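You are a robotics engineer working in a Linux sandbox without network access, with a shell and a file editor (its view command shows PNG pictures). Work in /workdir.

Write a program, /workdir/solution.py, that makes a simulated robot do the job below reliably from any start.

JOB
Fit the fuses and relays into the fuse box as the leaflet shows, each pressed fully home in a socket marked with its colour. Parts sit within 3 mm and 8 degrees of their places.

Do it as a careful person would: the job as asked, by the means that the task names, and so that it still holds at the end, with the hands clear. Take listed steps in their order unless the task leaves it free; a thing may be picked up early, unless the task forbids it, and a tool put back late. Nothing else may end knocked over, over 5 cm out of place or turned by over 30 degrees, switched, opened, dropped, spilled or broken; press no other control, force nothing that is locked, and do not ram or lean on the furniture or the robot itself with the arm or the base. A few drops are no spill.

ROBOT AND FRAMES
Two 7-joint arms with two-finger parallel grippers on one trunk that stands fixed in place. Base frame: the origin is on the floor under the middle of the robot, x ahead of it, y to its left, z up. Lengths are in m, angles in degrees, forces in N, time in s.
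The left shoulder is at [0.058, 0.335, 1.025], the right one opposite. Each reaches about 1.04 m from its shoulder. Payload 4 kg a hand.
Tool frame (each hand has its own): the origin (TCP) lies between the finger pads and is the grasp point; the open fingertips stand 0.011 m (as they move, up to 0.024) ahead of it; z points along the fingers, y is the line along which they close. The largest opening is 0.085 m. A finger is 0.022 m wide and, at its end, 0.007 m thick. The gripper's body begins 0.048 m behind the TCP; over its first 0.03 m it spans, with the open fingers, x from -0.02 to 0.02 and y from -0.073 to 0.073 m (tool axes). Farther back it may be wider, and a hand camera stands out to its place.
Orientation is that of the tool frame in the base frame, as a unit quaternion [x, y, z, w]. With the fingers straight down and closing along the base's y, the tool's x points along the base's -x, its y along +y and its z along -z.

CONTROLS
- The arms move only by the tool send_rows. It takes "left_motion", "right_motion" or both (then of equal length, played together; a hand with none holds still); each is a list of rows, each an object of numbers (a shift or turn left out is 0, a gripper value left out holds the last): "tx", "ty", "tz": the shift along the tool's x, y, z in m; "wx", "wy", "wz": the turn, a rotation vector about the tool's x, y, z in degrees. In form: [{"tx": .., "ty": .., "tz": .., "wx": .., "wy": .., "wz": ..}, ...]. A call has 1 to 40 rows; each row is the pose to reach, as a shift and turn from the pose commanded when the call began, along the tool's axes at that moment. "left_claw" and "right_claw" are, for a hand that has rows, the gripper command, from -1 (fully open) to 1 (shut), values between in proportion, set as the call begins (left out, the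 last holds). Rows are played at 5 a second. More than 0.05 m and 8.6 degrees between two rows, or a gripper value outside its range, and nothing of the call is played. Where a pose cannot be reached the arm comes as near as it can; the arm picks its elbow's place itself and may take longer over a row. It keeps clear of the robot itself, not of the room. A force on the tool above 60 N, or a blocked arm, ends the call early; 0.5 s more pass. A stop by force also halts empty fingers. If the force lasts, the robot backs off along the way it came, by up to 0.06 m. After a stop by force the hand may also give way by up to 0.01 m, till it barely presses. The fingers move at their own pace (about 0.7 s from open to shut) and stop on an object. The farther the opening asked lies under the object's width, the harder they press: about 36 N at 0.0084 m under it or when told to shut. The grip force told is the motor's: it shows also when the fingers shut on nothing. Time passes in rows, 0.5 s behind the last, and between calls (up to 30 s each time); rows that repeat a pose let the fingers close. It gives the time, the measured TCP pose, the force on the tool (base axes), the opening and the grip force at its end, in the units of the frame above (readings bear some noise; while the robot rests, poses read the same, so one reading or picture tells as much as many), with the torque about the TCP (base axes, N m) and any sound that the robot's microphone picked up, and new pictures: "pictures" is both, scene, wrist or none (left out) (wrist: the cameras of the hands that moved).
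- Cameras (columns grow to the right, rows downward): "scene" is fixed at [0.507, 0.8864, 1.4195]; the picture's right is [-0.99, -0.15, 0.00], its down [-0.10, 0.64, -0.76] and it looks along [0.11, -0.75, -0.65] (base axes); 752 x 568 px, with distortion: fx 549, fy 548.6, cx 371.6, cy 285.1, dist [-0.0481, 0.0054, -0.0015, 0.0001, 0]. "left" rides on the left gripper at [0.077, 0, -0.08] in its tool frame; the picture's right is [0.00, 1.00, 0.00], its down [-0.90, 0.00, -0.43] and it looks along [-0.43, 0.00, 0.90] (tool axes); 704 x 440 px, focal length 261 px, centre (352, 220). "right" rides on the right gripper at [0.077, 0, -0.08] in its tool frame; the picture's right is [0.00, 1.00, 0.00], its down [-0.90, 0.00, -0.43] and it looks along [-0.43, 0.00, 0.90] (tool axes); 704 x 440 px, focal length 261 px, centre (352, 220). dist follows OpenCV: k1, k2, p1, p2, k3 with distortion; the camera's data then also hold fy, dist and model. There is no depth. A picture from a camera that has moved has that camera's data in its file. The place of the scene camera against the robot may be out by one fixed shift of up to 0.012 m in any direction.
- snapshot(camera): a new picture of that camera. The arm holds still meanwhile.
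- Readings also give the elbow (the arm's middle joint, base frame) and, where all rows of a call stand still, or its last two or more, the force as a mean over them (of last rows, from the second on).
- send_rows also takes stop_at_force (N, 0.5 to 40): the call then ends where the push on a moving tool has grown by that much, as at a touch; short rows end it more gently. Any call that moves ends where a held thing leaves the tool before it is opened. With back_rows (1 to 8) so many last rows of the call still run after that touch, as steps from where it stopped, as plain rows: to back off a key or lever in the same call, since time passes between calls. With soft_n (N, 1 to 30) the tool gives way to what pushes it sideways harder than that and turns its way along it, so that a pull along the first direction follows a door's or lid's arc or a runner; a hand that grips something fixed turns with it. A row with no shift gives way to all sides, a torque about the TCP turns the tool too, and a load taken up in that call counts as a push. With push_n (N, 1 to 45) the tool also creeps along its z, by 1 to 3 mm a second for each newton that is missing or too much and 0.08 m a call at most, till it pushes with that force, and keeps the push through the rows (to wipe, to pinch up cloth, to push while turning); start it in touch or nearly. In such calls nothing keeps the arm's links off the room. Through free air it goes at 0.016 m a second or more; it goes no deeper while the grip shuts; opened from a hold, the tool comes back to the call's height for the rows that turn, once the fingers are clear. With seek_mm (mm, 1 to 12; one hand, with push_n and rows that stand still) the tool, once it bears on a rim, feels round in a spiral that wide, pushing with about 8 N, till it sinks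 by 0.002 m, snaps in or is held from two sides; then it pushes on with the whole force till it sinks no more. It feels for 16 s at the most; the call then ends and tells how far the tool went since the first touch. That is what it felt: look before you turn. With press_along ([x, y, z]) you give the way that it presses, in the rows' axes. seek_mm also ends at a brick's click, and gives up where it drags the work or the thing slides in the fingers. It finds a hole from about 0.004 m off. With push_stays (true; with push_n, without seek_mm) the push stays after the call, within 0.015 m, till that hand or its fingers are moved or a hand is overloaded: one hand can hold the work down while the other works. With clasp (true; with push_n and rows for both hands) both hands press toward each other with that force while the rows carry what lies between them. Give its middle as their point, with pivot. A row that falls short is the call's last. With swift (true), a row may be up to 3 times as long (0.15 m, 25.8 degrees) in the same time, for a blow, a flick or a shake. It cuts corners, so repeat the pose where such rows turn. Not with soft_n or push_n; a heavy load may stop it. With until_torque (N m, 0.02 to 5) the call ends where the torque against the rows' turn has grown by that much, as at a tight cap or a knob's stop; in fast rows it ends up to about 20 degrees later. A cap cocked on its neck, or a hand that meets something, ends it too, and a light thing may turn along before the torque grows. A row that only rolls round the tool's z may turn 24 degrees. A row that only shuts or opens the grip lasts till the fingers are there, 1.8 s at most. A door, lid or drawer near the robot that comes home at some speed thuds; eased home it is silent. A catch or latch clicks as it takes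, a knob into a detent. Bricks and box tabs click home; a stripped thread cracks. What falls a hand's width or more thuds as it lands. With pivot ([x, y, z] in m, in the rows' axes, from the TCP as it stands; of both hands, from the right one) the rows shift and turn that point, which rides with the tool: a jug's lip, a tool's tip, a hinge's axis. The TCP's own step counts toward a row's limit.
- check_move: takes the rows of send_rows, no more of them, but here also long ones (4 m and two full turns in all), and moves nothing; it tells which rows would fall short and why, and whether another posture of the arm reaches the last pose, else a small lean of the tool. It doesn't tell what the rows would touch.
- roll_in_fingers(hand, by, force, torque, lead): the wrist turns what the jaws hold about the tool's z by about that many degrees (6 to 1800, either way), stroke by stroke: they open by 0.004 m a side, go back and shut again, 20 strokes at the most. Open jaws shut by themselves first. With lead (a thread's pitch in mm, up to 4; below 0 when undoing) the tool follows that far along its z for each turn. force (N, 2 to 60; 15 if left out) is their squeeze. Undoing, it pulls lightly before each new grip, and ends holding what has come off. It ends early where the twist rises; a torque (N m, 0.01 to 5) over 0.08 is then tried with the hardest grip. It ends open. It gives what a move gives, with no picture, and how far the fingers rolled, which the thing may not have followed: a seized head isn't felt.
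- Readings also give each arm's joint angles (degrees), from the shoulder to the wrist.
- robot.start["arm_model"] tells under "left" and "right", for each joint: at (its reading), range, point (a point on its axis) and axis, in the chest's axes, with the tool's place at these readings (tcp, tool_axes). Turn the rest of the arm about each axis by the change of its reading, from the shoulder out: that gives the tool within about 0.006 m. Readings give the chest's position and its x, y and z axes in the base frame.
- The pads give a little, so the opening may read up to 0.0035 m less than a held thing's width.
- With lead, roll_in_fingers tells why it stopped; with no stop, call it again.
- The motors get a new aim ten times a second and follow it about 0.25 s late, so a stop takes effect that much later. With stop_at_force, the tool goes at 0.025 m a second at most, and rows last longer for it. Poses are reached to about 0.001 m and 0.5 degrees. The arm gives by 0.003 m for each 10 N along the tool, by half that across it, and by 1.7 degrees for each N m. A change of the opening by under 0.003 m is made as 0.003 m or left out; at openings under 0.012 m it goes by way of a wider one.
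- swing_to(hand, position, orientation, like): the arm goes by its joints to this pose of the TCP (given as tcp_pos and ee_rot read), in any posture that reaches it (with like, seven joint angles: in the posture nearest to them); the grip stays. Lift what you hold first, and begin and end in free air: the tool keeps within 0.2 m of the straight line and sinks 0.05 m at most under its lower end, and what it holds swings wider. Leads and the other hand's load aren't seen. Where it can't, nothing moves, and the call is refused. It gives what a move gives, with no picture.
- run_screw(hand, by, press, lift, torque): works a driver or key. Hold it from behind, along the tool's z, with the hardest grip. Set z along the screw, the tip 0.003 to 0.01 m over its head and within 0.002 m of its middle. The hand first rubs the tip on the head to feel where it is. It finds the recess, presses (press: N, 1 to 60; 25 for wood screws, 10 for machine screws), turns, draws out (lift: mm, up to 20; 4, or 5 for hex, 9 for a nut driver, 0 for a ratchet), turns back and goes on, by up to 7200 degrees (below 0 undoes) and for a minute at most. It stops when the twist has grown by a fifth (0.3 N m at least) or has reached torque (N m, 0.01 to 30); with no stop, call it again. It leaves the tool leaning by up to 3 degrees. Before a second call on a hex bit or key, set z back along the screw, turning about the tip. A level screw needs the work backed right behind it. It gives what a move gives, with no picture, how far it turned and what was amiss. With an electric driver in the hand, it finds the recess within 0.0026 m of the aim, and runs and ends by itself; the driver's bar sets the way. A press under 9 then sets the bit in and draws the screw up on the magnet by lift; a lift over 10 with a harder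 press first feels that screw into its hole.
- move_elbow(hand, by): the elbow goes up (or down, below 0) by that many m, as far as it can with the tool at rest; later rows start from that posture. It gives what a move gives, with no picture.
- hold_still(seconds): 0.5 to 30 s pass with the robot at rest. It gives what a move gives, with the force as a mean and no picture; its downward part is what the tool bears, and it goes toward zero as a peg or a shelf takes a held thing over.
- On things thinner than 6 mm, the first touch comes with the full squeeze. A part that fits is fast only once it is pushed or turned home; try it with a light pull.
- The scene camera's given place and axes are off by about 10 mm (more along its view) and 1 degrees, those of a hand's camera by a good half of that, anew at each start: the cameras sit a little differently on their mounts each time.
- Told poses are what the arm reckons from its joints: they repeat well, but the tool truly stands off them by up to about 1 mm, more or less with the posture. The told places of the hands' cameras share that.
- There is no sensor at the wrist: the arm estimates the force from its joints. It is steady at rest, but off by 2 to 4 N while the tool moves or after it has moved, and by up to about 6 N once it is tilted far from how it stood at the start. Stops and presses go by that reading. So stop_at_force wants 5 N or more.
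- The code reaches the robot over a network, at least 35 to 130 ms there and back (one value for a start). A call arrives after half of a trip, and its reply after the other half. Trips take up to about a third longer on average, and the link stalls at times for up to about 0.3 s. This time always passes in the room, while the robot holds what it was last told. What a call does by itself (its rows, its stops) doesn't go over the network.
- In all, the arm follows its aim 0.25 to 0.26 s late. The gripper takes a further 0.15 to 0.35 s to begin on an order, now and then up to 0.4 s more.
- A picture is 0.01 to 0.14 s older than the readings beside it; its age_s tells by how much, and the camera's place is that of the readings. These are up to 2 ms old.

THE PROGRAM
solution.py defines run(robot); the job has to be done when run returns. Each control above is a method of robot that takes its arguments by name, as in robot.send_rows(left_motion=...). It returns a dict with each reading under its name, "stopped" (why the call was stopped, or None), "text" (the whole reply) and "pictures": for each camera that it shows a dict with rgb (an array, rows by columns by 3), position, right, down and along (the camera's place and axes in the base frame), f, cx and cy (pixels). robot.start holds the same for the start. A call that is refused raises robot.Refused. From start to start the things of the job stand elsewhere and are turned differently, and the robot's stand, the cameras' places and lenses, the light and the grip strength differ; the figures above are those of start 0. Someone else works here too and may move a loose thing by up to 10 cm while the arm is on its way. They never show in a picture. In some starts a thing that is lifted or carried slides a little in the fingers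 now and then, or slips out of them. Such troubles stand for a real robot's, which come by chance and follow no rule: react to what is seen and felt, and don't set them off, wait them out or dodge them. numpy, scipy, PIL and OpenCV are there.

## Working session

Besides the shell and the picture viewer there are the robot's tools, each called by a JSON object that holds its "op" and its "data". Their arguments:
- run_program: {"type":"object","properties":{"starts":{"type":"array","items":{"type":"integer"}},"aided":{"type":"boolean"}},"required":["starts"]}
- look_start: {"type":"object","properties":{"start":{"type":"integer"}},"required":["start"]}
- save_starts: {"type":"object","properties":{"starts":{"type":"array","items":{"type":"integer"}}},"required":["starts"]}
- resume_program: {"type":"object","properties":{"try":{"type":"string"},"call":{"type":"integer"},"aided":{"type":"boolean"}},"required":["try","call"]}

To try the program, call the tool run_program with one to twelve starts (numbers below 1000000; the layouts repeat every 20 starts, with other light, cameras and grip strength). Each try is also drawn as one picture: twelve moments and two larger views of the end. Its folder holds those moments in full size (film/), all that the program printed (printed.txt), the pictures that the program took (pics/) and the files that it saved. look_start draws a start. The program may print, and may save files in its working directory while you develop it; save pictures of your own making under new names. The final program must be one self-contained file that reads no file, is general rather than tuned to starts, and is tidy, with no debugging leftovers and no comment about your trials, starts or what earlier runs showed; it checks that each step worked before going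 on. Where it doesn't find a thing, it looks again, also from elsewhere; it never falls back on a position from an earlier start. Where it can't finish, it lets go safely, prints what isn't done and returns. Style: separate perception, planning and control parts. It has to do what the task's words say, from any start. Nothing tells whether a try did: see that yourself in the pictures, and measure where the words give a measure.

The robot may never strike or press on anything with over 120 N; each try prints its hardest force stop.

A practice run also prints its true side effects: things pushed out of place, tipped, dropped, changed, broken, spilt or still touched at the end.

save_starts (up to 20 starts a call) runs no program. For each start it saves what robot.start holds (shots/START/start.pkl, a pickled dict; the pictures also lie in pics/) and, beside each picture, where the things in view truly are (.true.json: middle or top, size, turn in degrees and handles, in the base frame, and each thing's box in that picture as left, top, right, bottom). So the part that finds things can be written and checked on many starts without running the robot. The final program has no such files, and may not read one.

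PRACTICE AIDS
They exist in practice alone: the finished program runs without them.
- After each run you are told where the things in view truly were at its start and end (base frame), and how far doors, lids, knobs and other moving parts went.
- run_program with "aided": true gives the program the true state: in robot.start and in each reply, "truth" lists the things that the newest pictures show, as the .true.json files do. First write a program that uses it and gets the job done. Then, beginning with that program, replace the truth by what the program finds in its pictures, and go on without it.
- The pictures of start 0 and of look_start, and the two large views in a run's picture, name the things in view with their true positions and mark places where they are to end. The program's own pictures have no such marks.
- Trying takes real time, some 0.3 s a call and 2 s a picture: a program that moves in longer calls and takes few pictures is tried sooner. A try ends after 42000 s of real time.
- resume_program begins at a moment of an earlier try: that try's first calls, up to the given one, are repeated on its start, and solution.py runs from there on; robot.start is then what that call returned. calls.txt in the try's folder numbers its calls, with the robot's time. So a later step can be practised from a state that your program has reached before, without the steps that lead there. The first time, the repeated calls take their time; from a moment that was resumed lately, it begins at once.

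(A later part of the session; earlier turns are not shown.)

```bash
cd /workdir && cat dev/src/e_plan.py
```

```text
# ======================================================================================
# Planning: grips, and where to take and put a part
# ======================================================================================

@lru_cache(maxsize=16)
def grip_clouds(width, opening):
    """Points on the pads' corners, the pads, the links and the hand's body, as it shuts from opening to width."""
    (shut, links), (spread, wide_links) = finger_solids(width), finger_solids(opening)
    return (np.vstack([block.corners for block in shut + spread]), skin(shut[::2] + spread, 3 * MM),
            skin(links + wide_links, 4 * MM), skin(HAND_BODY, 8 * MM))


class Room:
    """The space that the terrain leaves for a hand that opens by spread and may sink a little into the ground."""

    def __init__(self, terrain, margin, spread, sink):
        self.near, self.wide = terrain.widened(margin), terrain.widened(margin + 5 * MM)
        self.spread, self.sink = spread, sink

    def takes_pads(self, tools, width):
        fits = np.ones(len(tools), bool)
        for cloud in grip_clouds(width, width + self.spread)[:2]:
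            fits[fits] = self.near.clearance(tools[fits], cloud) > -self.sink
        return fits

    def takes_hand(self, tools, width):
        links, body = grip_clouds(width, width + self.spread)[2:]
        return (self.near.clearance(tools, links) > 2 * MM) & (self.wide.clearance(tools, body) > 4 * MM)


class Grips:
    """The sound ways to hold a kind of part, as tool poses in the part's frame.

    With skew 0 the pads lie on the part's sides, as they must to push it home. With another skew
    they close at that angle and pinch whatever sticks out farthest. The merit grows with the share
    that they cover. For each grip, laid is the tool's pose when the part is let go over a spot, and
    drop is how far the part then has to settle. Grips of one group come from the same direction.
    """

    def __init__(self, kind, skew):
        thickness = kind.half[2]
        first, closing, _ = about(UP, skew).T
        surface = skin([kind.body, *kind.blades], thickness / 3.5)
        along = surface @ closing
        faces = surface[along > along.max() - 0.5 * MM], surface[along < along.min() + 0.5 * MM]
        self.width, middle = np.ptp(along), closing * (along.max() + along.min()) / 2
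        enough = 0.75 if skew else 0.25 if kind is SMALL else 0.4
        brim = min(thickness, 4.5 * MM) if skew else 1.5 * MM
        steps = np.arange(-24 * MM, 24 * MM, max(0.9 * MM, thickness / 5))
        asides, depths = (grid.ravel() for grid in np.meshgrid(steps, steps))
        rows = []
        for angle, side in itertools.product(range(0, 181, 10 if skew else 6), (1, -1)):
            ahead = about(-closing, angle) @ first
            across = np.cross(side * closing, ahead)
            covers = [np.clip(np.minimum(11 * MM - np.abs(face @ across - asides[:, None]),
                                         depths[:, None] - face @ ahead) / brim, 0, 1) for face in faces]
            share = np.minimum(covers[0].mean(1), covers[1].mean(1)) / enough
            lopsided = np.abs(covers[0] @ faces[0][:, 2]) / (covers[0].sum(1) + 1e-9) / thickness
            off_centre = np.abs(asides - np.mean([face.mean(0) for face in faces], 0) @ across) * bool(skew)
            keep = (share > 0.55) & (depths < (surface @ ahead).max() + 4 * MM)
            tips = middle + asides[keep, None] * across + depths[keep, None] * ahead
            tools = pose(np.column_stack([across, side * closing, ahead]), tips - fingertip_z(self.width) * ahead)
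            merits = np.minimum(share, 0.8 + 0.2 * share) - 0.5 * lopsided - 30 * off_centre
            tipping = about(-closing, 0 if 29 < angle < 151 else np.clip(angle, 36, 144) - angle)
            lowest = np.maximum(tips @ tipping[2] + 11 * MM * abs(across @ tipping[2]), (surface @ tipping[2]).max())
            laid = shifted(pose(tipping) @ tools, np.outer(thickness - lowest, UP))
            rows.append((tools, merits[keep], laid, lowest - thickness, [len(rows)] * len(tips)))
        self.tools, self.merits, self.laid, self.drops, self.groups = (np.concatenate(each) for each in zip(*rows))
        self.for_pushing = (self.tools[:, 0, 2] > np.cos(np.radians(50))) & (self.tools[:, 0, 0] > 0)

    def at(self, frames, room, among):
        """Of the grips among, those whose pads have room on a part at one of the frames: grip, frame and tool pose."""
        among = np.flatnonzero(among)
        frame, grip = np.nonzero(frames[:, 2, :3] @ self.tools[among, :3, 2].T < -np.sin(np.radians(26)))
        tools = frames[frame] @ self.tools[among[grip]]
        fits = np.flatnonzero(np.abs(tools[:, 2, 1]) < 0.6)
        fits = fits[room.takes_pads(tools[fits], self.width)]
        return among[grip[fits]], frame[fits], tools[fits]

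    def best_at(self, frames, room, among):
        """For each frame and direction the best grip for which the whole hand has room, and its tool pose."""
        grip, frame, tools = self.at(frames, room, among)
        order = np.argsort(-self.merits[grip])
        best = order[np.unique(self.groups[grip][order] * len(frames) + frame[order], return_index=True)[1]]
        best = best[room.takes_hand(tools[best], self.width)]
        return grip[best], tools[best]


@lru_cache(maxsize=None)
def grips_of(kind, skew=0):
    return Grips(kind, skew)


@dataclass
class Plan:
    """Where the tool takes hold of a part and where it lets go. The fingers come with the given opening."""
    arm: "Arm"
    part: Part
    pick: np.ndarray
    put: np.ndarray
    grip: np.ndarray
    width: float
    opening: float
    merit: float

    @property
    def least_width(self):
        """Below this opening the fingers do not hold the part; pinched askew, it may turn square."""
        return min(self.width, 2 * self.part.kind.half[1]) - 2 * MM

    @property
    def spare_depth(self):
        """How much less deep the pads could reach and still have a safe hold."""
        kind = self.part.kind
        x, y, z = apply(inverse(self.grip), skin([kind.body, *kind.blades], MM)).T
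        depths = np.minimum(11 * MM - np.abs(x), fingertip_z(self.width) - z)
        return max(min(depths[side > side.max() - 0.5 * MM].max() for side in (y, -y)) - 2.3 * MM, 0)


RELEASE = 5 * MM
PAD_GAP = 1.4 * MM
STROKE = 25 * MM
HEADROOM = 60 * MM


def lean(tools):
    """How far tools point away from straight down, in degrees."""
    return np.degrees(np.arccos(np.clip(-tools[..., 2, 2], -1, 1)))


def ranked(plans):
    return sorted((plan for plan in plans if np.isfinite(plan.merit)), key=lambda plan: -plan.merit)


def seatings(socket, terrain, among):
    """The best of the grips among with which a part can be pushed home in the socket, and their tool poses."""
    grips = grips_of(socket.kind)
    room = Room(terrain, 2 * MM, RELEASE, -0.4 * MM)
    return grips.best_at(socket.seat @ socket.kind.symmetries, room, among & grips.for_pushing)


def has_room(put, kind, terrain):
    """Whether a hand that has pushed a part home at that pose is clear of its surroundings."""
    room, width = Room(terrain, MM, RELEASE, 0.0), 2 * kind.half[1]
    return room.takes_pads(put[None], width)[0] and room.takes_hand(put[None], width)[0]


def plan_fits(part, socket, terrain, arms):
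    """The ways to take the part from where it lies straight into the socket, the best first."""
    grips, room, plans = grips_of(part.kind), Room(terrain, 2 * MM, 8 * MM, 0.6 * MM), []
    for frame in part.frame @ part.kind.symmetries:
        free = grips.at(frame[None], room, grips.for_pushing)[0]
        grip, puts = seatings(socket, terrain, np.isin(np.arange(len(grips.tools)), free))
        fits = room.takes_hand(frame @ grips.tools[grip], grips.width)
        grip, picks, puts = grip[fits], frame @ grips.tools[grip[fits]], puts[fits]
        for arm in arms:
            strain = arm.chain.strains(picks) + arm.chain.strains(puts)
            merits = grips.merits[grip] - 0.3 * strain - 0.008 * np.abs(lean(puts) - 30)
            plans += [Plan(arm, part, *poses, grips.width, grips.width + room.spread, merit)
                      for *poses, merit in zip(picks, puts, grips.tools[grip], merits)]
    return ranked(plans)


def free_spots(kind, terrain):
    """Poses of a part lying flat on open, level ground."""
    places = np.array(list(itertools.product(np.arange(-0.125, 0.15, 0.015), np.arange(-0.5, 0.501, 0.02), [0.0])))
    places[:, 2] = ground_z(places)
    around = terrain.widened(kind.half[1] + 0.018).under(places)
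    places = places[(around < places[:, 2] + MM) & (places[:, 2] < 0)] + kind.half[2] * UP
    return pose(about(UP, np.arange(0, 360, 30.0)) @ about([1, 0, 0], 180), places[:, None]).reshape(-1, 4, 4)


def handy_spots(part, socket, terrain, arms, avoid):
    """Free spots with their merits: high where an arm could take the part on to its socket."""
    grips, spots = grips_of(part.kind), free_spots(part.kind, terrain)
    merits = -2 - 3 * np.linalg.norm(spots[:, :2, 3] - [-0.05, 0.2 * np.sign(socket.place[1] + 0.02)], axis=1)
    grip, puts = seatings(socket, terrain, grips.drops < 0.5 * MM)
    coarse, cloud = terrain.widened(0.014), hand_cloud(round(grips.width / MM) + 8)
    for arm in arms:
        strain = np.maximum(arm.chain.strains(puts), arm.chain.strains(raised(puts, HEADROOM)))
        strain += 0.02 * np.abs(lean(puts) - 32)
        if np.isfinite(strain).any():
            picks = spots @ grips.tools[grip[strain.argmin()]]
            some = np.flatnonzero(arm.chain.within_reach(picks))
            some = some[coarse.clearance(picks[some], cloud[cloud[:, 2] < -0.01]) > 6 * MM]
            some = some[::len(some) // 250 + 1]
            merits[some] = np.maximum(merits[some], -0.5 * (strain.min() + arm.chain.strains(picks[some])))
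    off_tray, behind_box = spots[:, 2, 3] - part.kind.half[2] < FLOOR_Z - MM, BEHIND_BOX.holds(spots[:, :3, 3])
    for tool in avoid:
        merits -= np.linalg.norm(spots[:, :3, 3] - tool[:3, 3], axis=1) < 0.04
    return spots, merits - 0.5 * off_tray - 9 * behind_box - 1.5 * np.linalg.norm(spots[:, :3, 3] - part.place, axis=1)


def best_laying(arm, tools, merits, width, room):
    """Of the tool poses at the spots, the best for which there is room and reach, with its merit."""
    some = np.flatnonzero(arm.chain.within_reach(tools))
    some = some[np.argsort(-merits[some])[:40]]
    some = some[room.takes_pads(tools[some], width)]
    some = some[room.takes_hand(tools[some], width)][:12]
    worth = merits[some] - 0.3 * arm.chain.strains(tools[some])
    return (tools[some[worth.argmax()]], worth.max()) if len(some) else (None, -np.inf)


def plan_moves(part, socket, terrain, arms, avoid):
    """The ways to lay the part down where it is easier to take, away from the tool poses to avoid, the best first."""
    spots, spot_merits = handy_spots(part, socket, terrain, arms, avoid)
    spot_room = Room(terrain, 4 * MM, 8 * MM, 0.0)
    roomy, tight = Room(terrain, 2 * MM, 8 * MM, 0.6 * MM), Room(terrain, 1 * MM, 4 * MM, 0.6 * MM)
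    for skews, room in itertools.product(([0], range(15, 180, 15)), (roomy, tight)):
        takes = []
        for grips in (grips_of(part.kind, skew) for skew in skews):
            grip, picks = grips.best_at(part.frame @ part.kind.symmetries, room, grips.drops < 1)
            merits = grips.merits[grip] - 40 * grips.drops[grip] - 0.003 * lean(picks)
            takes += [(merit, arm, grips, i, pick) for arm in arms
                      for merit, i, pick in zip(merits - 0.3 * arm.chain.strains(picks), grip, picks)]
        takes, plans = sorted((take for take in takes if np.isfinite(take[0])), key=lambda take: -take[0]), []
        for merit, arm, grips, i, pick in takes[::len(takes) // 20 + 1]:
            put, worth = best_laying(arm, raised(spots @ grips.laid[i], 0.4 * MM), spot_merits, grips.width, spot_room)
            plans.append(Plan(arm, part, pick, put, grips.tools[i], grips.width, grips.width + room.spread,
                              merit + worth))
        if ranked(plans):
            return ranked(plans)
    return []


def fingertip_at(places, axes):
    """Poses of a leaning tool whose shut fingers have their lowest edge at the places."""
    return pose(axes, places - axes @ [-11 * MM, 0, fingertip_z(0)])


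def plan_drags(part, terrain, arms):
    """The ways to draw a part into the open with the slanted end of the shut fingers laid over its far edge."""
    body = apply(part.frame, skin([part.kind.body], MM))
    top, foot = body[body[:, 2] > body[:, 2].max() - MM], part.place + 0.8 * (body - part.place)
    slant, overlap, shares = 25.0, 2 * MM, np.linspace(0, 1, 6)
    rings = (about(UP, np.arange(0, 360, 15.0))[:, :, 0] * np.linspace(1.3, 2.5, 4)[:, None, None]).reshape(-1, 3)
    rooms, plans = [Room(terrain, margin, 0.0, 0.0) for margin in (0.0, MM, 2 * MM)], []
    for heading, offset in itertools.product(range(0, 360, 15), np.linspace(-0.8, 0.8, 7) * part.kind.half[1]):
        way, aside, _ = about(UP, heading).T
        under = top[np.abs((top - part.place) @ aside - offset) < 6 * MM] - part.place
        path = shares[:, None] * STROKE * way
        if not len(under) or terrain.clearance(pose(place=path[1:]), foot).min() < -MM:
            continue
        edge = part.place + ((under @ way).min() - overlap) * way + offset * aside
        edge[2] = top[:, 2].max() - overlap * np.tan(np.radians(slant))
        tools = fingertip_at(edge + path, tool_axes(heading, slant))
        leeway = sum(room.takes_pads(tools[:3], 0.0).all() for room in rooms)
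        if leeway and rooms[0].takes_hand(tools, 0.0).all():
            around = part.place + path[-1] + rings * part.kind.half[1]
            merit = 3 * np.mean(terrain.under(around) < body[:, 2].min() + MM) + 0.3 * leeway - 30 * abs(offset)
            plans.append((merit, tools[0], tools[-1]))
    plans = sorted(plans, key=lambda plan: -plan[0])[:30]
    picks = np.array([pick for _, pick, _ in plans])
    return ranked(Plan(arm, part, pick, put, inverse(part.frame) @ pick, 0.0, 0.0, merit - 0.3 * strain)
                  for arm in arms for (merit, pick, put), strain in zip(plans, arm.chain.strains(picks)))


def plan_press(socket, arms):
    """The arm and tool pose that put the shut fingers' edge on the top of a part that is home."""
    top = np.array([*socket.place, socket.part_block.high[2]])
    tools = fingertip_at(top, np.array([tool_axes(heading, tilt) for heading in (0, 20, -20) for tilt in (10, 18, 26)]))
    costs = np.array([arm.chain.strains(tools) + 0.02 * lean(tools) for arm in arms])
    arm, tool = np.unravel_index(costs.argmin(), costs.shape)
    return arms[arm], tools[tool]


def clear_of(terrain, tool):
    """The tool pose, raised if need be so that the shut fingers stay well over everything."""
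    return raised(tool, max(0.035 - terrain.widened(0.03).clearance(tool[None], hand_cloud(4))[0], 0))


def pad_lift(plan, tool, terrain):
    """How far the tool must be raised so that the pads do not scrape on anything as they shut or open."""
    return max(PAD_GAP - terrain.clearance(tool[None], grip_clouds(plan.width, plan.opening)[1])[0], 0)


def withdrawn(tool, distance):
    """The tool pose drawn back upward in the plane of its pads."""
    return shifted(tool, distance * unit(UP - tool[2, 1] * tool[:3, 1]))


def side_step(arm, tool, terrain):
    """A pose beside the tool's that gives its camera a second, different sight of what lies under it."""
    tools = shifted(tool, 0.055 * np.outer([1, -1], unit(tool[:3, 1] * [1, 1, 0])))
    lifts = np.maximum(0.02 - terrain.widened(0.015).clearance(tools, hand_cloud(40)), 0)
    tools = shifted(tools, lifts[:, None] * UP)
    return tools[np.argmin(arm.chain.strains(tools) + 20 * lifts)]


def watch_poses(watcher, holder, kind, frame, blocks, terrain):
    """Poses from which the watcher's camera sees the held part well and from another side than the holder's."""
    tool, points = holder.pose, apply(frame, skin([kind.body, kind.plug], kind.half[2]))
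    target = apply(frame, np.array([[kind.half[0], 0, 0]]))[0]
    axes = np.array([tool_axes(heading, tilt) for heading in range(-120, 121, 15) for tilt in (45, 60, 75)])
    tools = np.concatenate([looking_at(target, axes, distance) for distance in (0.18, 0.21, 0.25, 0.3)])
    tools = tools[terrain.widened(0.02).clearance(tools, hand_cloud(round(FULL_OPENING / MM))) > 0.015]
    eyes = (tools @ CAMERA_IN_TOOL)[:, :3, 3]
    hand = finger_solids(holder.opening + MM)[0] + HAND_BODY + [Block.mm((-20, 20), (-60, 60), (-90, -18))]
    shown = np.array([np.mean(in_line_of_sight(eye, points, blocks)
                              & in_line_of_sight(local, apply(inverse(tool), points), hand))
                      for eye, local in zip(eyes, apply(inverse(tool), eyes))])
    sights, own = unit(target - eyes), unit(target - (tool @ CAMERA_IN_TOOL)[:3, 3])
    joints, strains = watcher.chain.postures(tools)
    merits = (2 * shown + np.linalg.norm(np.cross(sights, own), axis=1) + np.hypot(*sights[:, :2].T)
              - 0.3 * strains - 5 * np.linalg.norm(target - eyes, axis=1))
    for posture in holder.chain.follow([np.array([raised(tool, -0.02), raised(tool, 0.04)])], holder.joints)[0][0]:
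        merits[arms_apart(watcher.chain, joints, holder.chain, posture) < 0.018] = -np.inf
    return [tools[i] for i in np.argsort(-merits) if np.isfinite(merits[i])]
```

```bash
cd /workdir && cat dev/src/g_job.py
```

```text
# ======================================================================================
# Control: the job
# ======================================================================================

SURVEY_SPOTS = np.array([(0.09, 0.06), (-0.14, 0.04), (-0.14, 0.19), (0.06, 0.22), (0.06, 0.37), (-0.14, 0.35),
                         (-0.14, 0.51), (0.04, 0.51)])
AIM_GAP = 4 * MM
RIM_GAP = 1.5 * MM
AIM_OFFSETS = MM * np.array([(-0.4, 0, 0), (-0.4, 1.2, 0), (-0.4, -1.2, 0), (0.6, 0, 0)])


class Job:
    """Holds what is known of the box and the loose parts, and works through the sockets."""

    def __init__(self, robot):
        first_guess = pose(place=[-0.68, 0.0, -0.78])
        self.arms = [Arm(robot, hand, first_guess) for hand in HANDS]
        self.arms[0].other, self.arms[1].other = self.arms[::-1]
        self.sockets = leaflet_sockets()
        self.parts = []
        self.in_hand = None
        self.failed_picks = []
        self.unsure_of = []
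        self.doubted_places = []
        self.surveys = 0
        self.searches = 0
        self.box_known = False
        self.hitched = False

    def terrain(self, without=None):
        terrain = Terrain().with_parts(part for part in self.parts if part is not without)
        terrain.add(self.standing)
        return terrain

    @property
    def standing(self):
        """What stands on the box and may hide its labels."""
        return box_blocks(self.sockets)

    @property
    def open_sockets(self):
        return [socket for socket in self.sockets if not socket.filled]

    # ---- finding things

    def get_bearings(self):
        self.parts, self.unsure_of = [], []
        self.find_box(self.arms[0])
        for arm in self.arms:
            self.calibrate(arm)
        self.survey()
        self.box_known = True

    def find_box(self, arm):
        """Looks along the table until the box is found, and takes its frame for both arms."""
        for y in (0.0, 0.25, -0.25, 0.1, -0.1):
            arm.travel(looking_at(np.array([-0.04, y, 0]), tool_axes(0, 25), 0.3), self.terrain(), FULL_OPENING)
            view = arm.look()
            box = search_box(view, np.arange(-0.05, 0.051, 0.0125), np.arange(-30, 31, 3))
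            view.camera = inverse(box) @ view.camera
            dbg("find_box", box=box, score=0, found=True)
            if fit_to_labels(view, self.standing, trust=0.01):
                for each in self.arms:
                    each.move_box(box)
                return
        raise Hitch("the fuse box was not found")

    def calibrate(self, arm):
        """Views the labels from several sides to learn where the arm's camera really sits."""
        sights = []
        for heading, tilt, distance in ((0, 25, 0.19), (20, 25, 0.17), (0, 42, 0.19), (-40, 8, 0.17), (-70, 25, 0.19),
                                        (-70, 52, 0.19)):
            goal = looking_at(np.array([-0.02, 0.0, 0]), tool_axes(heading * arm.side, tilt), distance)
            if not arm.can_reach(goal):
                continue
            arm.travel(goal, self.terrain(), FULL_OPENING)
            view = arm.look()
            box = search_box(view, np.arange(-0.03, 0.031, 0.0075), (-2, 0, 2))
            view.camera = inverse(box) @ view.camera
            edges = fit_to_labels(view, self.standing, trust=0.01)
            dbg("calib", box=box, score=0, n_edges=edges and len(edges.points), hand=arm.hand)
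            if edges:
                sights.append(arm.sight(edges))
        if len(sights) < 4:
            raise Hitch("the labels were not seen well enough")
        arm.learn(sights, arm.opening)
        arm.mask_margin = 3

    def survey(self):
        """Looks over the whole work area from above, each time from other places."""
        shift = 0.03 * about(UP, 137.5 * self.surveys)[:2, 0] * (self.surveys > 0)
        stations = [(arm, spot) for arm in self.arms for spot in SURVEY_SPOTS * [1, arm.side] + shift]
        self.renew_parts(WORK_AREA, stations, 0.235, 45)

    def survey_near(self, place, reach=0.125, count=5):
        """Looks closely at the surroundings of a place, each time from other sides."""
        spots = place[:2] + 0.07 * about(UP, 137.5 * self.surveys + np.arange(count) * 360 / count)[:, :2, 0]
        arm = min(self.arms, key=lambda each: np.linalg.norm(each.rest[:3, 3] - place))
        area = Block(tuple(np.maximum(place - [reach, reach, 1], WORK_AREA.low)),
                     tuple(np.minimum(place + [reach, reach, 1], WORK_AREA.high)))
        self.renew_parts(area, [(arm, np.minimum(spot, [0.09, 1])) for spot in spots], 0.18, 20)

    def search(self):
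        """Looks for missing parts, by turns on the box and everywhere."""
        self.searches += 1
        if self.searches % 2:
            self.survey_near(np.zeros(3), 0.2, 8)
        else:
            self.survey()

    def renew_parts(self, area, stations, height, tries):
        """Takes a view from above at each station (an arm and a spot) and renews the parts known in the area."""
        views, terrain = [], self.terrain()
        self.surveys += 1
        for arm, spot in stations:
            goal = clear_of(terrain, looking_at(np.array([*spot, FLOOR_Z]), tool_axes(0, 25), height))
            if arm.can_reach(goal):
                arm.travel(goal, terrain, 0.004)
                views.append(self.view_of_parts(arm))
                dbg("survey", hand=arm.hand, camera=views[-1].camera)
        finds = find_around_box(views, area, tries) + find_on_box(views, self.sockets) if views else []
        finds = [find for find in finds if area.holds(find.place, 0.02)]
        for find in finds:
            find.quality -= 0.08 * self.doubts_about(find)
        kept = [part for part in self.parts
                if not area.holds(part.place, -0.01) or len(nearest_views(part.place, views)) < 2]
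        self.parts = name_parts(kept + [find for find in finds if not any(map(find.overlaps, kept))], self.sockets)
        dbg("parts", parts=[(p.kind.name, p.frame, p.quality, p.paint, p.colour) for p in self.parts], area=(area.low, area.high), filled=[s.filled for s in self.sockets])

    def doubts_about(self, part):
        return sum(np.linalg.norm(part.place - place) < 0.015 for place in self.doubted_places)

    def doubt(self, part):
        """Forgets a part so that it is looked for anew: near its place, or everywhere if that has not helped."""
        self.parts.remove(part)
        self.doubted_places.append(part.place)
        if self.doubts_about(part) < 3:
            self.unsure_of.append(part.place)

    def view_of_parts(self, arm):
        view = arm.look()
        view.block([HOUSING, *self.standing])
        return view

    # ---- taking, laying down and drawing out

    def approach(self, plan):
        """Looks at the part closely from two places and hovers over it. Tells whether the plan still holds for it."""
        arm, part, terrain = plan.arm, plan.part, self.terrain()
        hover, opening, views = withdrawn(plan.pick, HOVER), plan.opening if plan.width else 0.04, []
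        for goals in ([side_step(arm, hover, terrain), hover, plan.pick], [hover, plan.pick]):
            arm.travel(goals[0], terrain, opening, goals[1:])
            views.append(self.view_of_parts(arm))
        frame = relocate(part, views)
        if frame is None:
            self.doubt(part)
            raise Hitch(f"the {part} is not where it was seen")
        distance, angle = gap_between(frame, part.frame)
        plan.pick, part.frame = frame @ inverse(part.frame) @ plan.pick, frame
        return distance < 3 * MM and angle < 6 and pad_lift(plan, plan.pick, self.terrain(part)) < 2.6 * MM

    def lower(self, plan):
        """Brings the fingers down round the part. Gives the pose that the arm was sent to."""
        arm = plan.arm
        goal = raised(plan.pick, min(pad_lift(plan, plan.pick, self.terrain(plan.part)), plan.spare_depth))
        arm.glide(withdrawn(goal, HOVER / 2 + plan.part.kind.half[2]), opening=plan.opening)
        if abs(arm.opening - plan.opening) > 1.5 * MM:
            arm.set_fingers(plan.opening)
        arm.glide(goal, 5 * MM, stop_at_force=10)
        dbg("lowered", off=(arm.pose - goal)[:3, 3] * 1e3, force=arm.force)
        if gap_between(arm.pose, goal)[0] > 2.5 * MM:
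            raise Hitch(f"the fingers met something beside the {plan.part}")
        return goal

    def take(self, plan):
        """Takes hold of the part and lifts it. The full squeeze comes only once it is off the ground."""
        arm, part = plan.arm, plan.part
        self.unsure_of.append(part.place)
        aim = self.lower(plan)
        arm.set_fingers(plan.least_width - 2 * MM)
        dbg("shut", opening=arm.opening, width=plan.width)
        miss = pose(place=(inverse(plan.pick) @ arm.pose)[:3, 3] * [1, 0, 1])
        plan.pick, plan.put, plan.grip = plan.pick @ miss, plan.put @ miss, plan.grip @ miss
        if not plan.least_width < arm.opening < plan.width + 2 * MM or not arm.tug(aim):
            arm.set_fingers(plan.opening)
            self.unsure_of.pop()
            self.doubt(part)
            raise Hitch(f"the {part} could not be taken as planned")
        arm.load = apply(inverse(plan.grip), skin([part.kind.body, part.kind.plug], 8 * MM))
        self.in_hand = plan
        self.parts.remove(part)
        arm.glide(raised(arm.pose, HOVER), opening=0.0)
        self.check_hold()
        self.unsure_of.pop()

    def check_hold(self):
        if self.in_hand.arm.opening < self.in_hand.least_width:
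            raise Hitch(f"the {self.in_hand.part} slipped out of the fingers")

    def let_go(self, spread):
        arm = self.in_hand.arm
        arm.set_fingers(arm.opening + spread)
        arm.load, self.in_hand = NO_POINTS, None
        arm.glide(raised(arm.pose, HOVER))

    def lay(self, put):
        """Sets the held part down with the tool at that pose."""
        plan = self.in_hand
        arm, part, put = plan.arm, plan.part, raised(put, pad_lift(plan, put, self.terrain()))
        arm.travel(raised(put, HOVER), self.terrain(), then=[put])
        self.check_hold()
        arm.glide(raised(put, 0.02))
        arm.glide(put, 4 * MM, stop_at_force=6)
        dbg("laid", off=(arm.pose - put)[:3, 3] * 1e3, force=arm.force, opening=arm.opening)
        part.frame = levelled(part.kind, (arm.pose @ inverse(plan.grip))[None])[0]
        self.parts.append(part)
        self.let_go(plan.opening - plan.width)

    def drag(self, plan):
        arm, stroke = plan.arm, STROKE * unit((plan.put[:3, 2]) * [1, 1, 0])
        self.unsure_of.append(plan.part.place)
        self.lower(plan)
        pressed = raised(plan.pick, -2 * MM)
        arm.send([pressed, *straight_path(pressed, shifted(pressed, stroke), 3 * MM)], stop_at_force=20)
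        dbg("dragged", off=(arm.pose - plan.pick)[:3, 3] * 1e3, force=arm.force)
        arm.glide(raised(arm.pose, HOVER))
        self.survey_near(self.unsure_of.pop(), 0.06)

    # ---- fitting

    def post_watcher(self, holder, kind, frame):
        """Brings the other hand's camera to where it sees the held part, if there is such a place."""
        watcher, terrain = holder.other, self.terrain()
        watcher.raise_elbow(beyond=50)
        for goal in watch_poses(watcher, holder, kind, frame, self.standing, terrain)[:8]:
            if watcher.try_routes(goal[None], terrain.widened(BERTH), FULL_OPENING):
                return
        dbg("note", text="NOWATCH")

    def box_views(self, *arms):
        """Each arm's view, placed by the box's labels where it shows them, which also updates its calibration."""
        views, placed = [arm.look() for arm in arms], False
        for arm, view in zip(arms, views):
            guess = view.camera  # dbg
            edges = fit_to_labels(view, self.standing, (5, 3, 2, 1.5))
            dbg("box_view", hand=arm.hand, guess=guess, camera=view.camera, edges=edges and len(edges.points), back=int(arm is arms[0]))
            if edges:
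                arm.calibration.allow_for_creep(0.3 * MM)
                arm.learn([arm.sight(edges)])
                placed = True
        if not placed:
            self.box_known = False
            raise Hitch("the box's labels were not seen")
        return views

    def see_held(self, socket):
        """The held part's pose as the cameras see it now, relative to its seat in the socket."""
        plan = self.in_hand
        arm = plan.arm
        self.check_hold()
        views = self.box_views(arm, arm.other)
        tool = views[0].camera @ inverse(arm.mount)
        frame, share = locate_held(socket.kind, tool @ inverse(plan.grip), tool, arm.opening, views)
        dbg("aim", kind=socket.kind.name, guess=tool @ inverse(plan.grip), frame=frame, share=share, tool=tool, told=arm.pose, hand=arm.hand, opening=arm.opening)
        if share < 0.3:
            raise Hitch(f"the {plan.part} is not seen between the fingers")
        plan.grip = inverse(frame) @ tool
        return socket.kind.twin_near(socket.seat, frame), frame

    def insert(self, arm, put, blades):
        """Feels the blades into the slot and pushes. Gives the push, which tells how that went."""
        for _ in range(2):
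            arm.glide(raised(put, blades + RIM_GAP))
        with Push(arm) as push:
            push.deeper(RIM_GAP + 5.5 * MM)
            if push.aim is not None and push.sunk < RIM_GAP + 2.2 * MM:
                push.deeper(1.5 * MM, sway=3 * MM)
            if push.sunk > RIM_GAP + 0.6 * MM:
                push.home(RIM_GAP + blades + 3 * MM, lead_in=RIM_GAP + 1.7 * MM)
        return push

    def plug_in(self, socket):
        """Aims and pushes until the held part snaps home (True) or at least sticks in the socket (False)."""
        plan = self.in_hand
        arm, blades = plan.arm, socket.kind.blade_length
        for offset in AIM_OFFSETS:
            seat, frame = self.see_held(socket)
            put = shifted(seat @ inverse(frame) @ arm.pose, offset)
            distance, angle = gap_between(put, plan.put)
            if angle > 16 or (distance > 3 * MM or angle > 4) and not has_room(put, socket.kind, self.terrain()):
                raise Hitch(f"the {plan.part} has moved too far in the fingers")
            push = self.insert(arm, put, blades)
            dbg("inserted", socket=str(socket), entered=push.snapped, snapped=push.snapped, miss=(arm.pose - put)[:3, 3] * 1e3, lean=lean(put), opening=arm.opening)
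            if push.snapped or not arm.tug():
                return push.snapped
            if arm.glide(raised(put, blades + 2 * AIM_GAP), 4 * MM, stop_at_force=7):
                return False
            if push.hardest > 30:
                break
        raise Hitch(f"the {plan.part} did not go into its socket")

    def fit(self, socket):
        """Brings the held part to its socket, plugs it in, and looks whether it is home."""
        plan = self.in_hand
        arm, blades = plan.arm, socket.kind.blade_length
        arm.travel(raised(plan.put, blades + HOVER), self.terrain(), then=[plan.put])
        self.check_hold()
        arm.glide(raised(plan.put, blades + 2 * AIM_GAP))
        self.post_watcher(arm, socket.kind, arm.pose @ inverse(plan.grip))
        snapped = self.plug_in(socket)
        socket.filled = True
        self.let_go(RELEASE)
        height, share = locate_seated(socket, self.box_views(arm, arm.other))
        dbg("seated", result=(height, share))
        socket.done = snapped and (height < 3 * MM or share < 0.45)

    def press(self, socket):
        """Presses the part that stands in the socket home with the shut fingers."""
        (arm, tool), blades = plan_press(socket, self.arms), socket.kind.blade_length
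        arm.travel(raised(tool, blades + 0.02), self.terrain(), 0.0, [tool])
        arm.glide(raised(tool, blades))
        with Push(arm) as push:
            push.home(blades + 3 * MM)
        snapped, height = push.snapped or arm.heard_snap, arm.pose[2, 3] - tool[2, 3]
        dbg("pressed", socket=str(socket), snapped=snapped, miss=(arm.pose - tool)[:3, 3] * 1e3)
        if not snapped and -2 * MM < height < blades - 2 * MM:
            arm.lean_on(45)
            snapped, height = arm.heard_snap, arm.pose[2, 3] - tool[2, 3]
            dbg("pressed", socket=str(socket), snapped=snapped, miss=(arm.pose - tool)[:3, 3] * 1e3)
        arm.glide(raised(arm.pose, 2 * HOVER))
        socket.filled = socket.done = snapped or abs(height) < 2 * MM
        if not socket.done:
            self.unsure_of.append(socket.seat[:3, 3])
            raise Hitch(f"the {socket} is not home")

    # ---- choosing and recovering

    def best(self, plans):
        """The best of the plans that can be approached from above and does not repeat a pick that has failed."""
        def is_sound(plan):
            gaps = (gap_between(plan.pick, failed) for failed in self.failed_picks)
            return (all(distance > 5 * MM or angle > 10 for distance, angle in gaps)
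                    and plan.arm.can_reach(raised(np.array([plan.pick, plan.put]), HEADROOM)))
        return next(filter(is_sound, ranked(plans)), None)

    def parts_for(self, socket):
        return [part for part in self.parts if part.kind is socket.kind and part.colour == socket.colour]

    def socket_for(self, part):
        return next(socket for socket in self.open_sockets if part in self.parts_for(socket))

    def carry_out(self, plan, socket=None):
        """Fits the part into the socket, or else moves it. The pick counts as failed unless all goes well."""
        dbg("plan", what="fit" if socket else "move" if plan.width else "drag", part=str(plan.part), hand=plan.arm.hand, pick=plan.pick, put=plan.put, merit=plan.merit)
        self.failed_picks.append(plan.pick)
        if not self.approach(plan):
            self.failed_picks.pop()
        elif socket:
            self.take(plan)
            self.fit(socket)
            self.failed_picks.clear()
        elif plan.width:
            self.take(plan)
            self.lay(plan.put)
        else:
            self.drag(plan)

    def rearrange(self, parts):
        """Lays one of the parts down on a better spot, or draws it into the open. Tells whether there was a way."""
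        plan = self.best(plan for part in parts for plan in
                         plan_moves(part, self.socket_for(part), self.terrain(part), self.arms, self.failed_picks))
        plan = plan or self.best(plan for part in parts for plan in plan_drags(part, self.terrain(part), self.arms))
        if plan:
            self.carry_out(plan)
        return plan is not None

    def advance(self, socket):
        """Fits the socket's part, or does one thing toward that. What has fallen on the box comes first."""
        parts, fallen = self.parts_for(socket), [part for part in self.parts if part.is_on_box]
        parts = [part for part in parts if part in fallen] or parts
        if not socket.filled and parts and parts[0].stands_in(socket):
            self.parts.remove(parts[0])
            socket.filled = True
        if socket.filled:
            self.press(socket)
        elif not parts:
            self.search()
        elif not self.rearrange([part for part in fallen if part not in parts]):
            self.fetch(parts, socket)

    def fetch(self, parts, socket):
        """Fits one of the parts into the socket, or else moves it or what is in its way."""
        self.searches = 0
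        plan = self.best(plan for part in parts for plan in plan_fits(part, socket, self.terrain(part), self.arms))
        if plan:
            self.carry_out(plan, socket)
        elif not self.rearrange(parts):
            near = [other for other in self.parts
                    if any(0 < np.linalg.norm(other.place - part.place) < 0.07 for part in parts)]
            if not self.rearrange(near):
                self.failed_picks.clear()
                self.doubt(parts[0])
                raise Hitch(f"there is no way to take the {parts[0]}")

    def free_hands(self):
        """Lifts the hands clear, lays down what is held and notes where a part may have fallen."""
        plan = self.in_hand
        for arm in self.arms:
            if arm.pose[2, 3] < 0.08:
                arm.glide(withdrawn(arm.pose, HOVER))
        if plan and plan.arm.opening < plan.least_width:
            self.unsure_of.append(plan.arm.pose[:3, 3])
            plan.arm.load, self.in_hand = NO_POINTS, None
        elif plan:
            self.lay(raised(plan.pick, 1.5 * MM))
            self.unsure_of.append(plan.part.place)

    def recover(self):
        """Puts hands and knowledge in order again after a hitch."""
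        self.free_hands()
        if not self.box_known:
            self.get_bearings()
        while self.unsure_of:
            self.survey_near(self.unsure_of.pop())
        for _ in range(2):
            if len(self.parts) < len(self.open_sockets):
                self.search()
        self.hitched = False

    def persist(self, step, is_done, attempts):
        """Repeats a step until it is done, recovering from each hitch; a fit that breaks down counts as one."""
        for _ in range(attempts):
            if is_done():
                break
            try:
                if self.hitched:
                    self.recover()
                if not is_done():
                    step()
            except (Hitch, ValueError) as hitch:
                print(f"trying again: {hitch}")
                dbg("hitch", why=str(hitch))
                self.hitched = True

    def work(self):
        """Draws the parts out from behind the box, which the relays would wall in, then fills the sockets in order."""
        def behind():
            return [part for part in self.parts if BEHIND_BOX.holds(part.place)]

        self.persist(self.get_bearings, lambda: self.box_known, 3)
        if not self.box_known:
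            return
        self.persist(lambda: self.rearrange(behind()), lambda: not behind(), 4 * len(behind()))
        for socket in 2 * self.sockets:
            self.searches = 0
            self.persist(lambda: self.advance(socket), lambda: socket.done or self.searches > 3, 20)

    def finish(self):
        """Lays down what is still held, takes the hands away and tells what is not done."""
        self.persist(self.free_hands, lambda: not self.in_hand, 3)
        for arm in self.arms:
            self.persist(lambda: arm.travel(arm.rest, self.terrain()), lambda: arm.is_at_rest, 2)
        for socket in self.sockets:
            if not socket.done:
                print(f"not done: {socket}")


def run(robot):
    job = Job(robot)
    try:
        job.work()
    finally:
        job.finish()
```

```bash
cd /workdir && cat dev/src/a_model.py; cat dev/fin.py
```

```text
"""Fit the fuses and relays into the fuse box, in the leaflet's order.

Each part is found with the hand cameras, taken by its edges with the hand held low, stood on its
blades, aimed at its socket while the other hand's camera watches, and pushed until it snaps home.
A part that cannot be taken that way where it lies is first laid down on a free spot of the tray.

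The file has four parts: models, perception, planning and control.
"""
import itertools
from dataclasses import dataclass
from functools import cached_property, lru_cache

import cv2
import numpy as np
from scipy.ndimage import gaussian_filter
from scipy.optimize import least_squares, linear_sum_assignment
from scipy.spatial.transform import Rotation

# ======================================================================================
# Models: poses, parts, the box on its tray, the gripper
# ======================================================================================

MM = 0.001
UP = np.array([0.0, 0.0, 1.0])
HANDS = {"left": 1, "right": -1}
NO_POINTS = np.empty((0, 3))


def unit(v):
    v = np.asarray(v, float)
    return v / np.maximum(np.linalg.norm(v, axis=-1, keepdims=True), 1e-12)


def turn(rotvec):
    """Rotation matrices of rotation vectors (radians), of any leading shape."""
    rotvec = np.asarray(rotvec, float)
    return Rotation.from_rotvec(rotvec.reshape(-1, 3)).as_matrix().reshape(rotvec.shape[:-1] + (3, 3))


def turn_of(rot):
    """Rotation vectors (radians) of rotation matrices."""
    return Rotation.from_matrix(rot.reshape(-1, 3, 3)).as_rotvec().reshape(rot.shape[:-1])


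def unwound(turns):
    """Rotation vectors along a path, carried on past half a turn where they would flip."""
    turns = turns.copy()
    for last, this in zip(turns, turns[1:]):
        this[:] = min((this, this - 2 * np.pi * unit(this)), key=lambda twin: np.linalg.norm(twin - last))
    return turns


def about(axis, degrees):
    return turn(np.radians(degrees)[..., None] * np.asarray(axis, float))


def pose(rot=np.eye(3), place=(0, 0, 0)):
    """4 x 4 poses from rotations and places, broadcast against each other."""
    rot, place = np.asarray(rot, float), np.asarray(place, float)
    out = np.zeros(np.broadcast_shapes(rot.shape[:-2], place.shape[:-1]) + (4, 4))
    out[..., :3, :3], out[..., :3, 3], out[..., 3, 3] = rot, place, 1
    return out


def inverse(frame):
    rot = np.swapaxes(frame[..., :3, :3], -1, -2)
    return pose(rot, -(rot @ frame[..., :3, 3:])[..., 0])


def apply(frame, points):
    """Points (n x 3) carried by one pose or by each of many."""
    return points @ np.swapaxes(frame[..., :3, :3], -1, -2) + frame[..., None, :3, 3]


def shifted(frame, by):
    return pose(frame[..., :3, :3], frame[..., :3, 3] + by)


def raised(frame, height):
    return shifted(frame, height * UP)


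def gap_between(a, b):
    """Distance (m) and angle (degrees) between two poses."""
    return (np.linalg.norm(a[:3, 3] - b[:3, 3]),
            np.degrees(np.linalg.norm(turn_of(a[:3, :3].T @ b[:3, :3]))))


def tool_axes(heading, tilt, camera_up=True):
    """Tool leaning from straight down by tilt toward heading (degrees), its camera above or below."""
    down = np.diag([1.0, -1.0, -1.0]) if camera_up else np.diag([-1.0, 1.0, -1.0])
    return about(UP, heading) @ about([0, -1, 0], tilt) @ down


@dataclass(frozen=True)
class Block:
    """A cuboid along the axes of its frame."""
    low: tuple
    high: tuple

    @classmethod
    def mm(cls, xs, ys, zs):
        spans = np.sort(np.array([xs, ys, zs], float)) * MM
        return cls(tuple(spans[:, 0]), tuple(spans[:, 1]))

    @property
    def corners(self):
        return np.array(list(itertools.product(*zip(self.low, self.high))))

    def holds(self, points, margin=0.0):
        return ((points > np.subtract(self.low, margin)) & (points < np.add(self.high, margin))).all(-1)


@dataclass
class Taper:
    """A solid between two rectangles, with its corners in the order of a block's."""
    corners: np.ndarray

    @classmethod
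    def mm(cls, *ends):
        """Each end: half the width along x, the span along y, and z."""
        return cls(MM * np.array([[side * ends[k][0], ends[k][1][j], ends[k][2]]
                                  for side in (-1, 1) for j in (0, 1) for k in (0, 1)]))


def skin(solids, step):
    """Points on the surfaces of blocks and tapers, about step apart."""
    clouds = []
    for solid in solids:
        corners = solid.corners.reshape(2, 2, 2, 3)
        counts = [int(np.linalg.norm(np.diff(corners, axis=a), axis=-1).max() / step) + 2 for a in range(3)]
        shares = np.stack(np.meshgrid(*(np.linspace(0, 1, count) for count in counts)), -1).reshape(-1, 3)
        shares = shares[((shares == 0) | (shares == 1)).any(1)]
        clouds.append(np.einsum("ni,nj,nk,ijkc->nc", *np.stack([1 - shares.T, shares.T], -1), corners))
    return np.vstack(clouds)


@dataclass(frozen=True)
class Kind:
    """A sort of part. Its frame: origin in the middle of the body, x toward the blades, y across them."""
    name: str
    body: Block
    blades: tuple
    nubs: tuple
    collar: tuple
    turns: int

    @property
    def half(self):
        return np.array(self.body.high)

    @property
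    def tip(self):
        return self.blades[0].high[0]

    @property
    def blade_length(self):
        return self.tip - self.half[0]

    @property
    def plug(self):
        """The cuboid round all the blades."""
        corners = np.vstack([b.corners for b in self.blades])
        return Block(tuple(corners.min(0)), tuple(corners.max(0)))

    @property
    def symmetries(self):
        return pose(about([1, 0, 0], np.arange(self.turns) * 360.0 / self.turns))

    def twin_near(self, frame, other):
        """Of the poses that look the same as frame, the one turned least against the other pose."""
        return min(frame @ self.symmetries, key=lambda twin: gap_between(twin, other)[1])


def fuse_kind(name, half, tip, blade_span, nub_tip, collar):
    x, y, z = half
    return Kind(name, Block.mm((-x, x), (-y, y), (-z, z)),
                tuple(Block.mm((x, tip), np.multiply(s, blade_span), (-0.4, 0.4)) for s in (1, -1)),
                (Block.mm((x, nub_tip), (-blade_span[0], blade_span[0]), (-0.8, 0.8)),),
                tuple(np.multiply(collar, MM)), 2)


SMALL = fuse_kind("fuse", (6.15, 9.5, 2.5), 12.85, (2.1, 7.4), 11.5, (10.5, 4.4, 7.7))
LARGE = fuse_kind("large fuse", (10.7, 14.1, 4.5), 23.4, (3.7, 11.8), 21.0, (15.4, 5.8, 13.4))
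RELAY = Kind("relay", Block.mm((-13.1, 13.1), (-13.9, 13.9), (-13.9, 13.9)),
             tuple(Block.mm((13.1, 24.6), *spans) for s in (1, -1)
                   for spans in (((-3.2, 3.2), (7.1 * s, 8.3 * s)), ((7.1 * s, 8.3 * s), (-3.2, 3.2)))),
             (), (14.55 * MM, 14.55 * MM, 12.5 * MM), 4)
KINDS = (RELAY, LARGE, SMALL)


@dataclass(eq=False)
class Socket:
    """A socket in the box frame: origin in the middle of the box's top, x away from the robot, z up.

    It is filled once a part stands in it, and done once that part is known to be home.
    """
    kind: Kind
    colour: str
    place: tuple
    label: tuple
    step: int
    filled: bool = False
    done: bool = False

    def __str__(self):
        return f"{self.colour} {self.kind.name} (step {self.step})"

    @property
    def seat(self):
        """Pose of a part that is home."""
        blades_down = np.array([[0, 1, 0], [0, 0, -1], [-1, 0, 0]])
        return pose(blades_down, [*self.place, self.kind.collar[2] + self.kind.half[0]])

    @property
    def collar(self):
        (x, y), (hx, hy, top) = self.place, self.kind.collar
        return Block((x - hx, y - hy, 0.0), (x + hx, y + hy, top))

    @property
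    def part_block(self):
        """The body of a part that is home."""
        corners = apply(self.seat, self.kind.body.corners)
        return Block(tuple(corners.min(0)), tuple(corners.max(0)))

    @property
    def bright_blocks(self):
        """The label, and the fitted part or else the mouth with its contacts."""
        (x, y, hx, hy), collar = self.label, self.collar
        mouth = Block((*collar.low[:2], collar.high[2]), collar.high)
        return [Block((x - hx, y - hy, 0.0), (x + hx, y + hy, 0.0)), self.part_block if self.filled else mouth]


def box_blocks(sockets):
    """What stands on the box."""
    return [socket.collar for socket in sockets] + [socket.part_block for socket in sockets if socket.filled]


def leaflet_sockets():
    """The sockets in the leaflet's order, each with its label (middle and half sizes)."""
    rows = [(RELAY, colour, (53.8, y), (33.0, y, hx, hy), 2)
            for colour, y, hx, hy in (("purple", -90, 3.9, 12.0), ("yellow", -30, 4.85, 10.1),
                                      ("green", 30, 4.3, 9.9), ("grey", 90, 4.7, 12.15))]
    rows += [(LARGE, colour, (x, y), (x - 6.05, y + 15.05 * side, 4.75, 7.77), 3)
             for colour, x, y, side in (("red", 1.9, -56.2, 1), ("orange", -48.1, -56.2, 1),
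                                        ("orange", 1.9, -86.2, -1), ("blue", -48.1, -86.2, -1))]
    for step, x, colours in ((4, -4.3, "yellow tan green red blue"), (5, -50.4, "green yellow tan blue red")):
        for y, colour in zip(-4.15 + 26.07 * np.arange(5), colours.split()):
            rows.append((SMALL, colour, (x, y), (x - 18.1, y, 4.77, 5.53 if colour == "tan" else 7.8), step))
    return [Socket(kind, colour, tuple(np.multiply(place, MM)), tuple(np.multiply(label, MM)), step)
            for kind, colour, place, label, step in rows]


@dataclass(eq=False)
class Part:
    """A loose part: its pose in the box frame, how well it was seen, and its paint."""
    kind: Kind
    frame: np.ndarray
    quality: float
    paint: complex
    colour: str = ""

    def __str__(self):
        return f"{self.colour} {self.kind.name}"

    @property
    def place(self):
        return self.frame[:3, 3]

    @property
    def is_on_box(self):
        return OVER_BOX.holds(self.place)

    def stands_in(self, socket):
        """Whether its blades are in the socket."""
        offset = self.place - socket.seat[:3, 3]
        return (np.hypot(*offset[:2]) < 3 * MM and offset[2] < self.kind.blade_length - MM
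                and gap_between(self.kind.twin_near(socket.seat, self.frame), self.frame)[1] < 10)

    def overlaps(self, other):
        """Whether the two could not both be where they were seen."""
        for a, b in ((self, other), (other, self)):
            core = np.vstack([0.55 * a.kind.body.corners, np.zeros(3)])
            points = apply(inverse(b.frame) @ a.frame, core)
            if b.kind.body.holds(points).any() or b.kind.plug.holds(points, 2 * MM)[-1]:
                return True
        return False


TABLE_Z, FLOOR_Z = -44 * MM, -39 * MM
TRAY = Block.mm((-159, 180.5), (-419, 419), (-44, -39))
RIMS = [Block.mm(xs, ys, (-44, -31)) for xs, ys in (((-159, -155.6), (-419, 419)), ((177, 180.5), (-419, 419)),
                                                    ((-159, 180.5), (415.8, 419)), ((-159, 180.5), (-419, -415.8)))]
RAILS = ([Block.mm((x - 2.7, x + 2.7), (184.6, 364.7), (-39, -30)) for x in (40.3, 31.9, -19.6, -28.1, -79.6, -88.2)]
         + [Block.mm((x - 2.7, x + 2.7), (-385, -180), (-39, z))
            for x, z in ((14.7, -25.8), (-10, -25.8), (-72.4, -24.6), (-82.9, -24.6))])
PLATE = Block.mm((-94, 98), (-140, 140), (-39, -31))
HOUSING = Block.mm((-80, 84), (-121.5, 121.5), (-34, 0))
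FITTINGS = ([Block.mm((x - 5, x + 5), (y - 5, y + 5), (-34, -28)) for x in (-53, 57) for y in (-130, 130)]
            + [Block.mm((82, 97), (y - 12, y + 12), (-34, -7)) for y in (-60, 60)])
OVER_BOX = Block.mm((-84, 88), (-125, 125), (0, 69))
BEHIND_BOX = Block.mm((84, 200), (-165, 165), (-44, 0))
WORK_AREA = Block.mm((-215, 200), (-680, 680), (-100, 100))

FULL_OPENING = 0.0853
CAMERA_IN_TOOL = pose(np.array([[0, 1, 0], [-0.903, 0, -0.4296], [-0.4296, 0, 0.903]]).T, [0.077, 0, -0.08])
HAND_BODY = [Block.mm((-20, 20), (-40, 40), (-95, -55)), Block.mm((-37, 37), (-22, 22), (-230, -92)),
             Block.mm((-24, 24), (-38, 38), (-230, -92)), Block.mm((-53, -30), (-21, 21), (-119, -80)),
             Block.mm((56, 89), (-21, 21), (-113, -80)), Block.mm((37, 73), (-46, 46), (-180, -120)),
             Block.mm((-44, 44), (-44, 44), (-350, -230))]


def fingertip_z(opening):
    """How far the fingertips stand ahead of the TCP; the fingers swing on links."""
    return np.sqrt(0.0575 ** 2 - (0.037 - (FULL_OPENING - opening) / 2) ** 2) - 0.033


def finger_solids(opening):
    """The pads with their backs, and the links that carry them."""
    y, z, shut = opening / 2 / MM, fingertip_z(opening) / MM, 1 - opening / FULL_OPENING
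    knee_y, knee_z = 62.1 - 6.7 * shut ** 2, 24 * shut - 87.6
    pads, links = [], []
    for s in (1, -1):
        def span(inner, outer):
            return s * inner, s * outer
        pads += [Block.mm((-11, 11), span(y, y + 7), (z - 37.5, z)),
                 Block.mm((-7.5, 7.5), span(y + 7, y + 12.5), (z - 42, z - 5))]
        links += [Taper.mm((13.5, span(y + 7, y + 14), z - 37), (13.5, span(y + 7, y + 31), z - 46)),
                  Taper.mm((13.5, span(y + 13, y + 31), z - 46), (13.5, span(knee_y - 7, knee_y + 8), knee_z)),
                  Taper.mm((17, span(y, y + 13), z - 39), (19.5, span(7, 24), -83)),
                  Block.mm((-14, 14), span(25, knee_y + 7), (-94, knee_z + 6))]
    return pads, links
"""the first survey of each run through the current finder: errors and margins"""
import sys; sys.path.insert(0,'/workdir/dev')
from load import *
for d in sorted(sum((glob.glob('/workdir/runs/'+p) for p in sys.argv[1:]),[])):
    name=d.split('/')[-1]; L=getlog(name)[1]; n1=[l['n'] for l in L if l.get('tag')=='parts'][0]
    job,V=load(name,want={l['n'] for l in L if l.get('tag')=='survey' and l['n']<=n1})
    for v in V: v.block([HOUSING,*job.standing])
    F=find_around_box(V,WORK_AREA,45)+find_on_box(V,job.sockets); P=name_parts(F,job.sockets)
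    s=int(name.split('start')[1]); T=truth(s,job.arms[0].chain.base); out=[]
    for t in T:
        m=[p for p in P if np.linalg.norm(p.place-t['c'])<0.008]
        if not m or m[0].kind is not t['kind'] or m[0].colour!=t['colour']: out.append('MISS %s %s %s got %s'%(t['colour'],t['kind'].name,(t['c']*1e3).round(),[str(p) for p in m]))
    cost=lambda p,c:colour_cost(p.kind,c,p.paint)+50*(0.8-p.quality)
    worst=[]
    for p in P:
        J=[(cost(j,p.colour),j) for j in F if j not in P and j.kind is p.kind]
        if J: c,j=min(J,key=lambda x:x[0]); worst.append((c-cost(p,p.colour),str(p),p.quality,j.quality,(j.place*1e3).round().tolist()))
    worst.sort(); print(name[1:],len(P),'of',len(F),'minq %.2f'%min(p.quality for p in P),*out,'|',*['%s +%.0f (q%.2f vs %.2f at %s)'%(w[1],w[0],w[2],w[3],w[4]) for w in worst[:2]],flush=True)
    pickle.dump(dict(name=name,parts=[(p.kind.name,p.frame,p.quality,p.paint,p.colour) for p in P]),open(f'/workdir/dev/cache/{s%20}.pkl','wb'))
```

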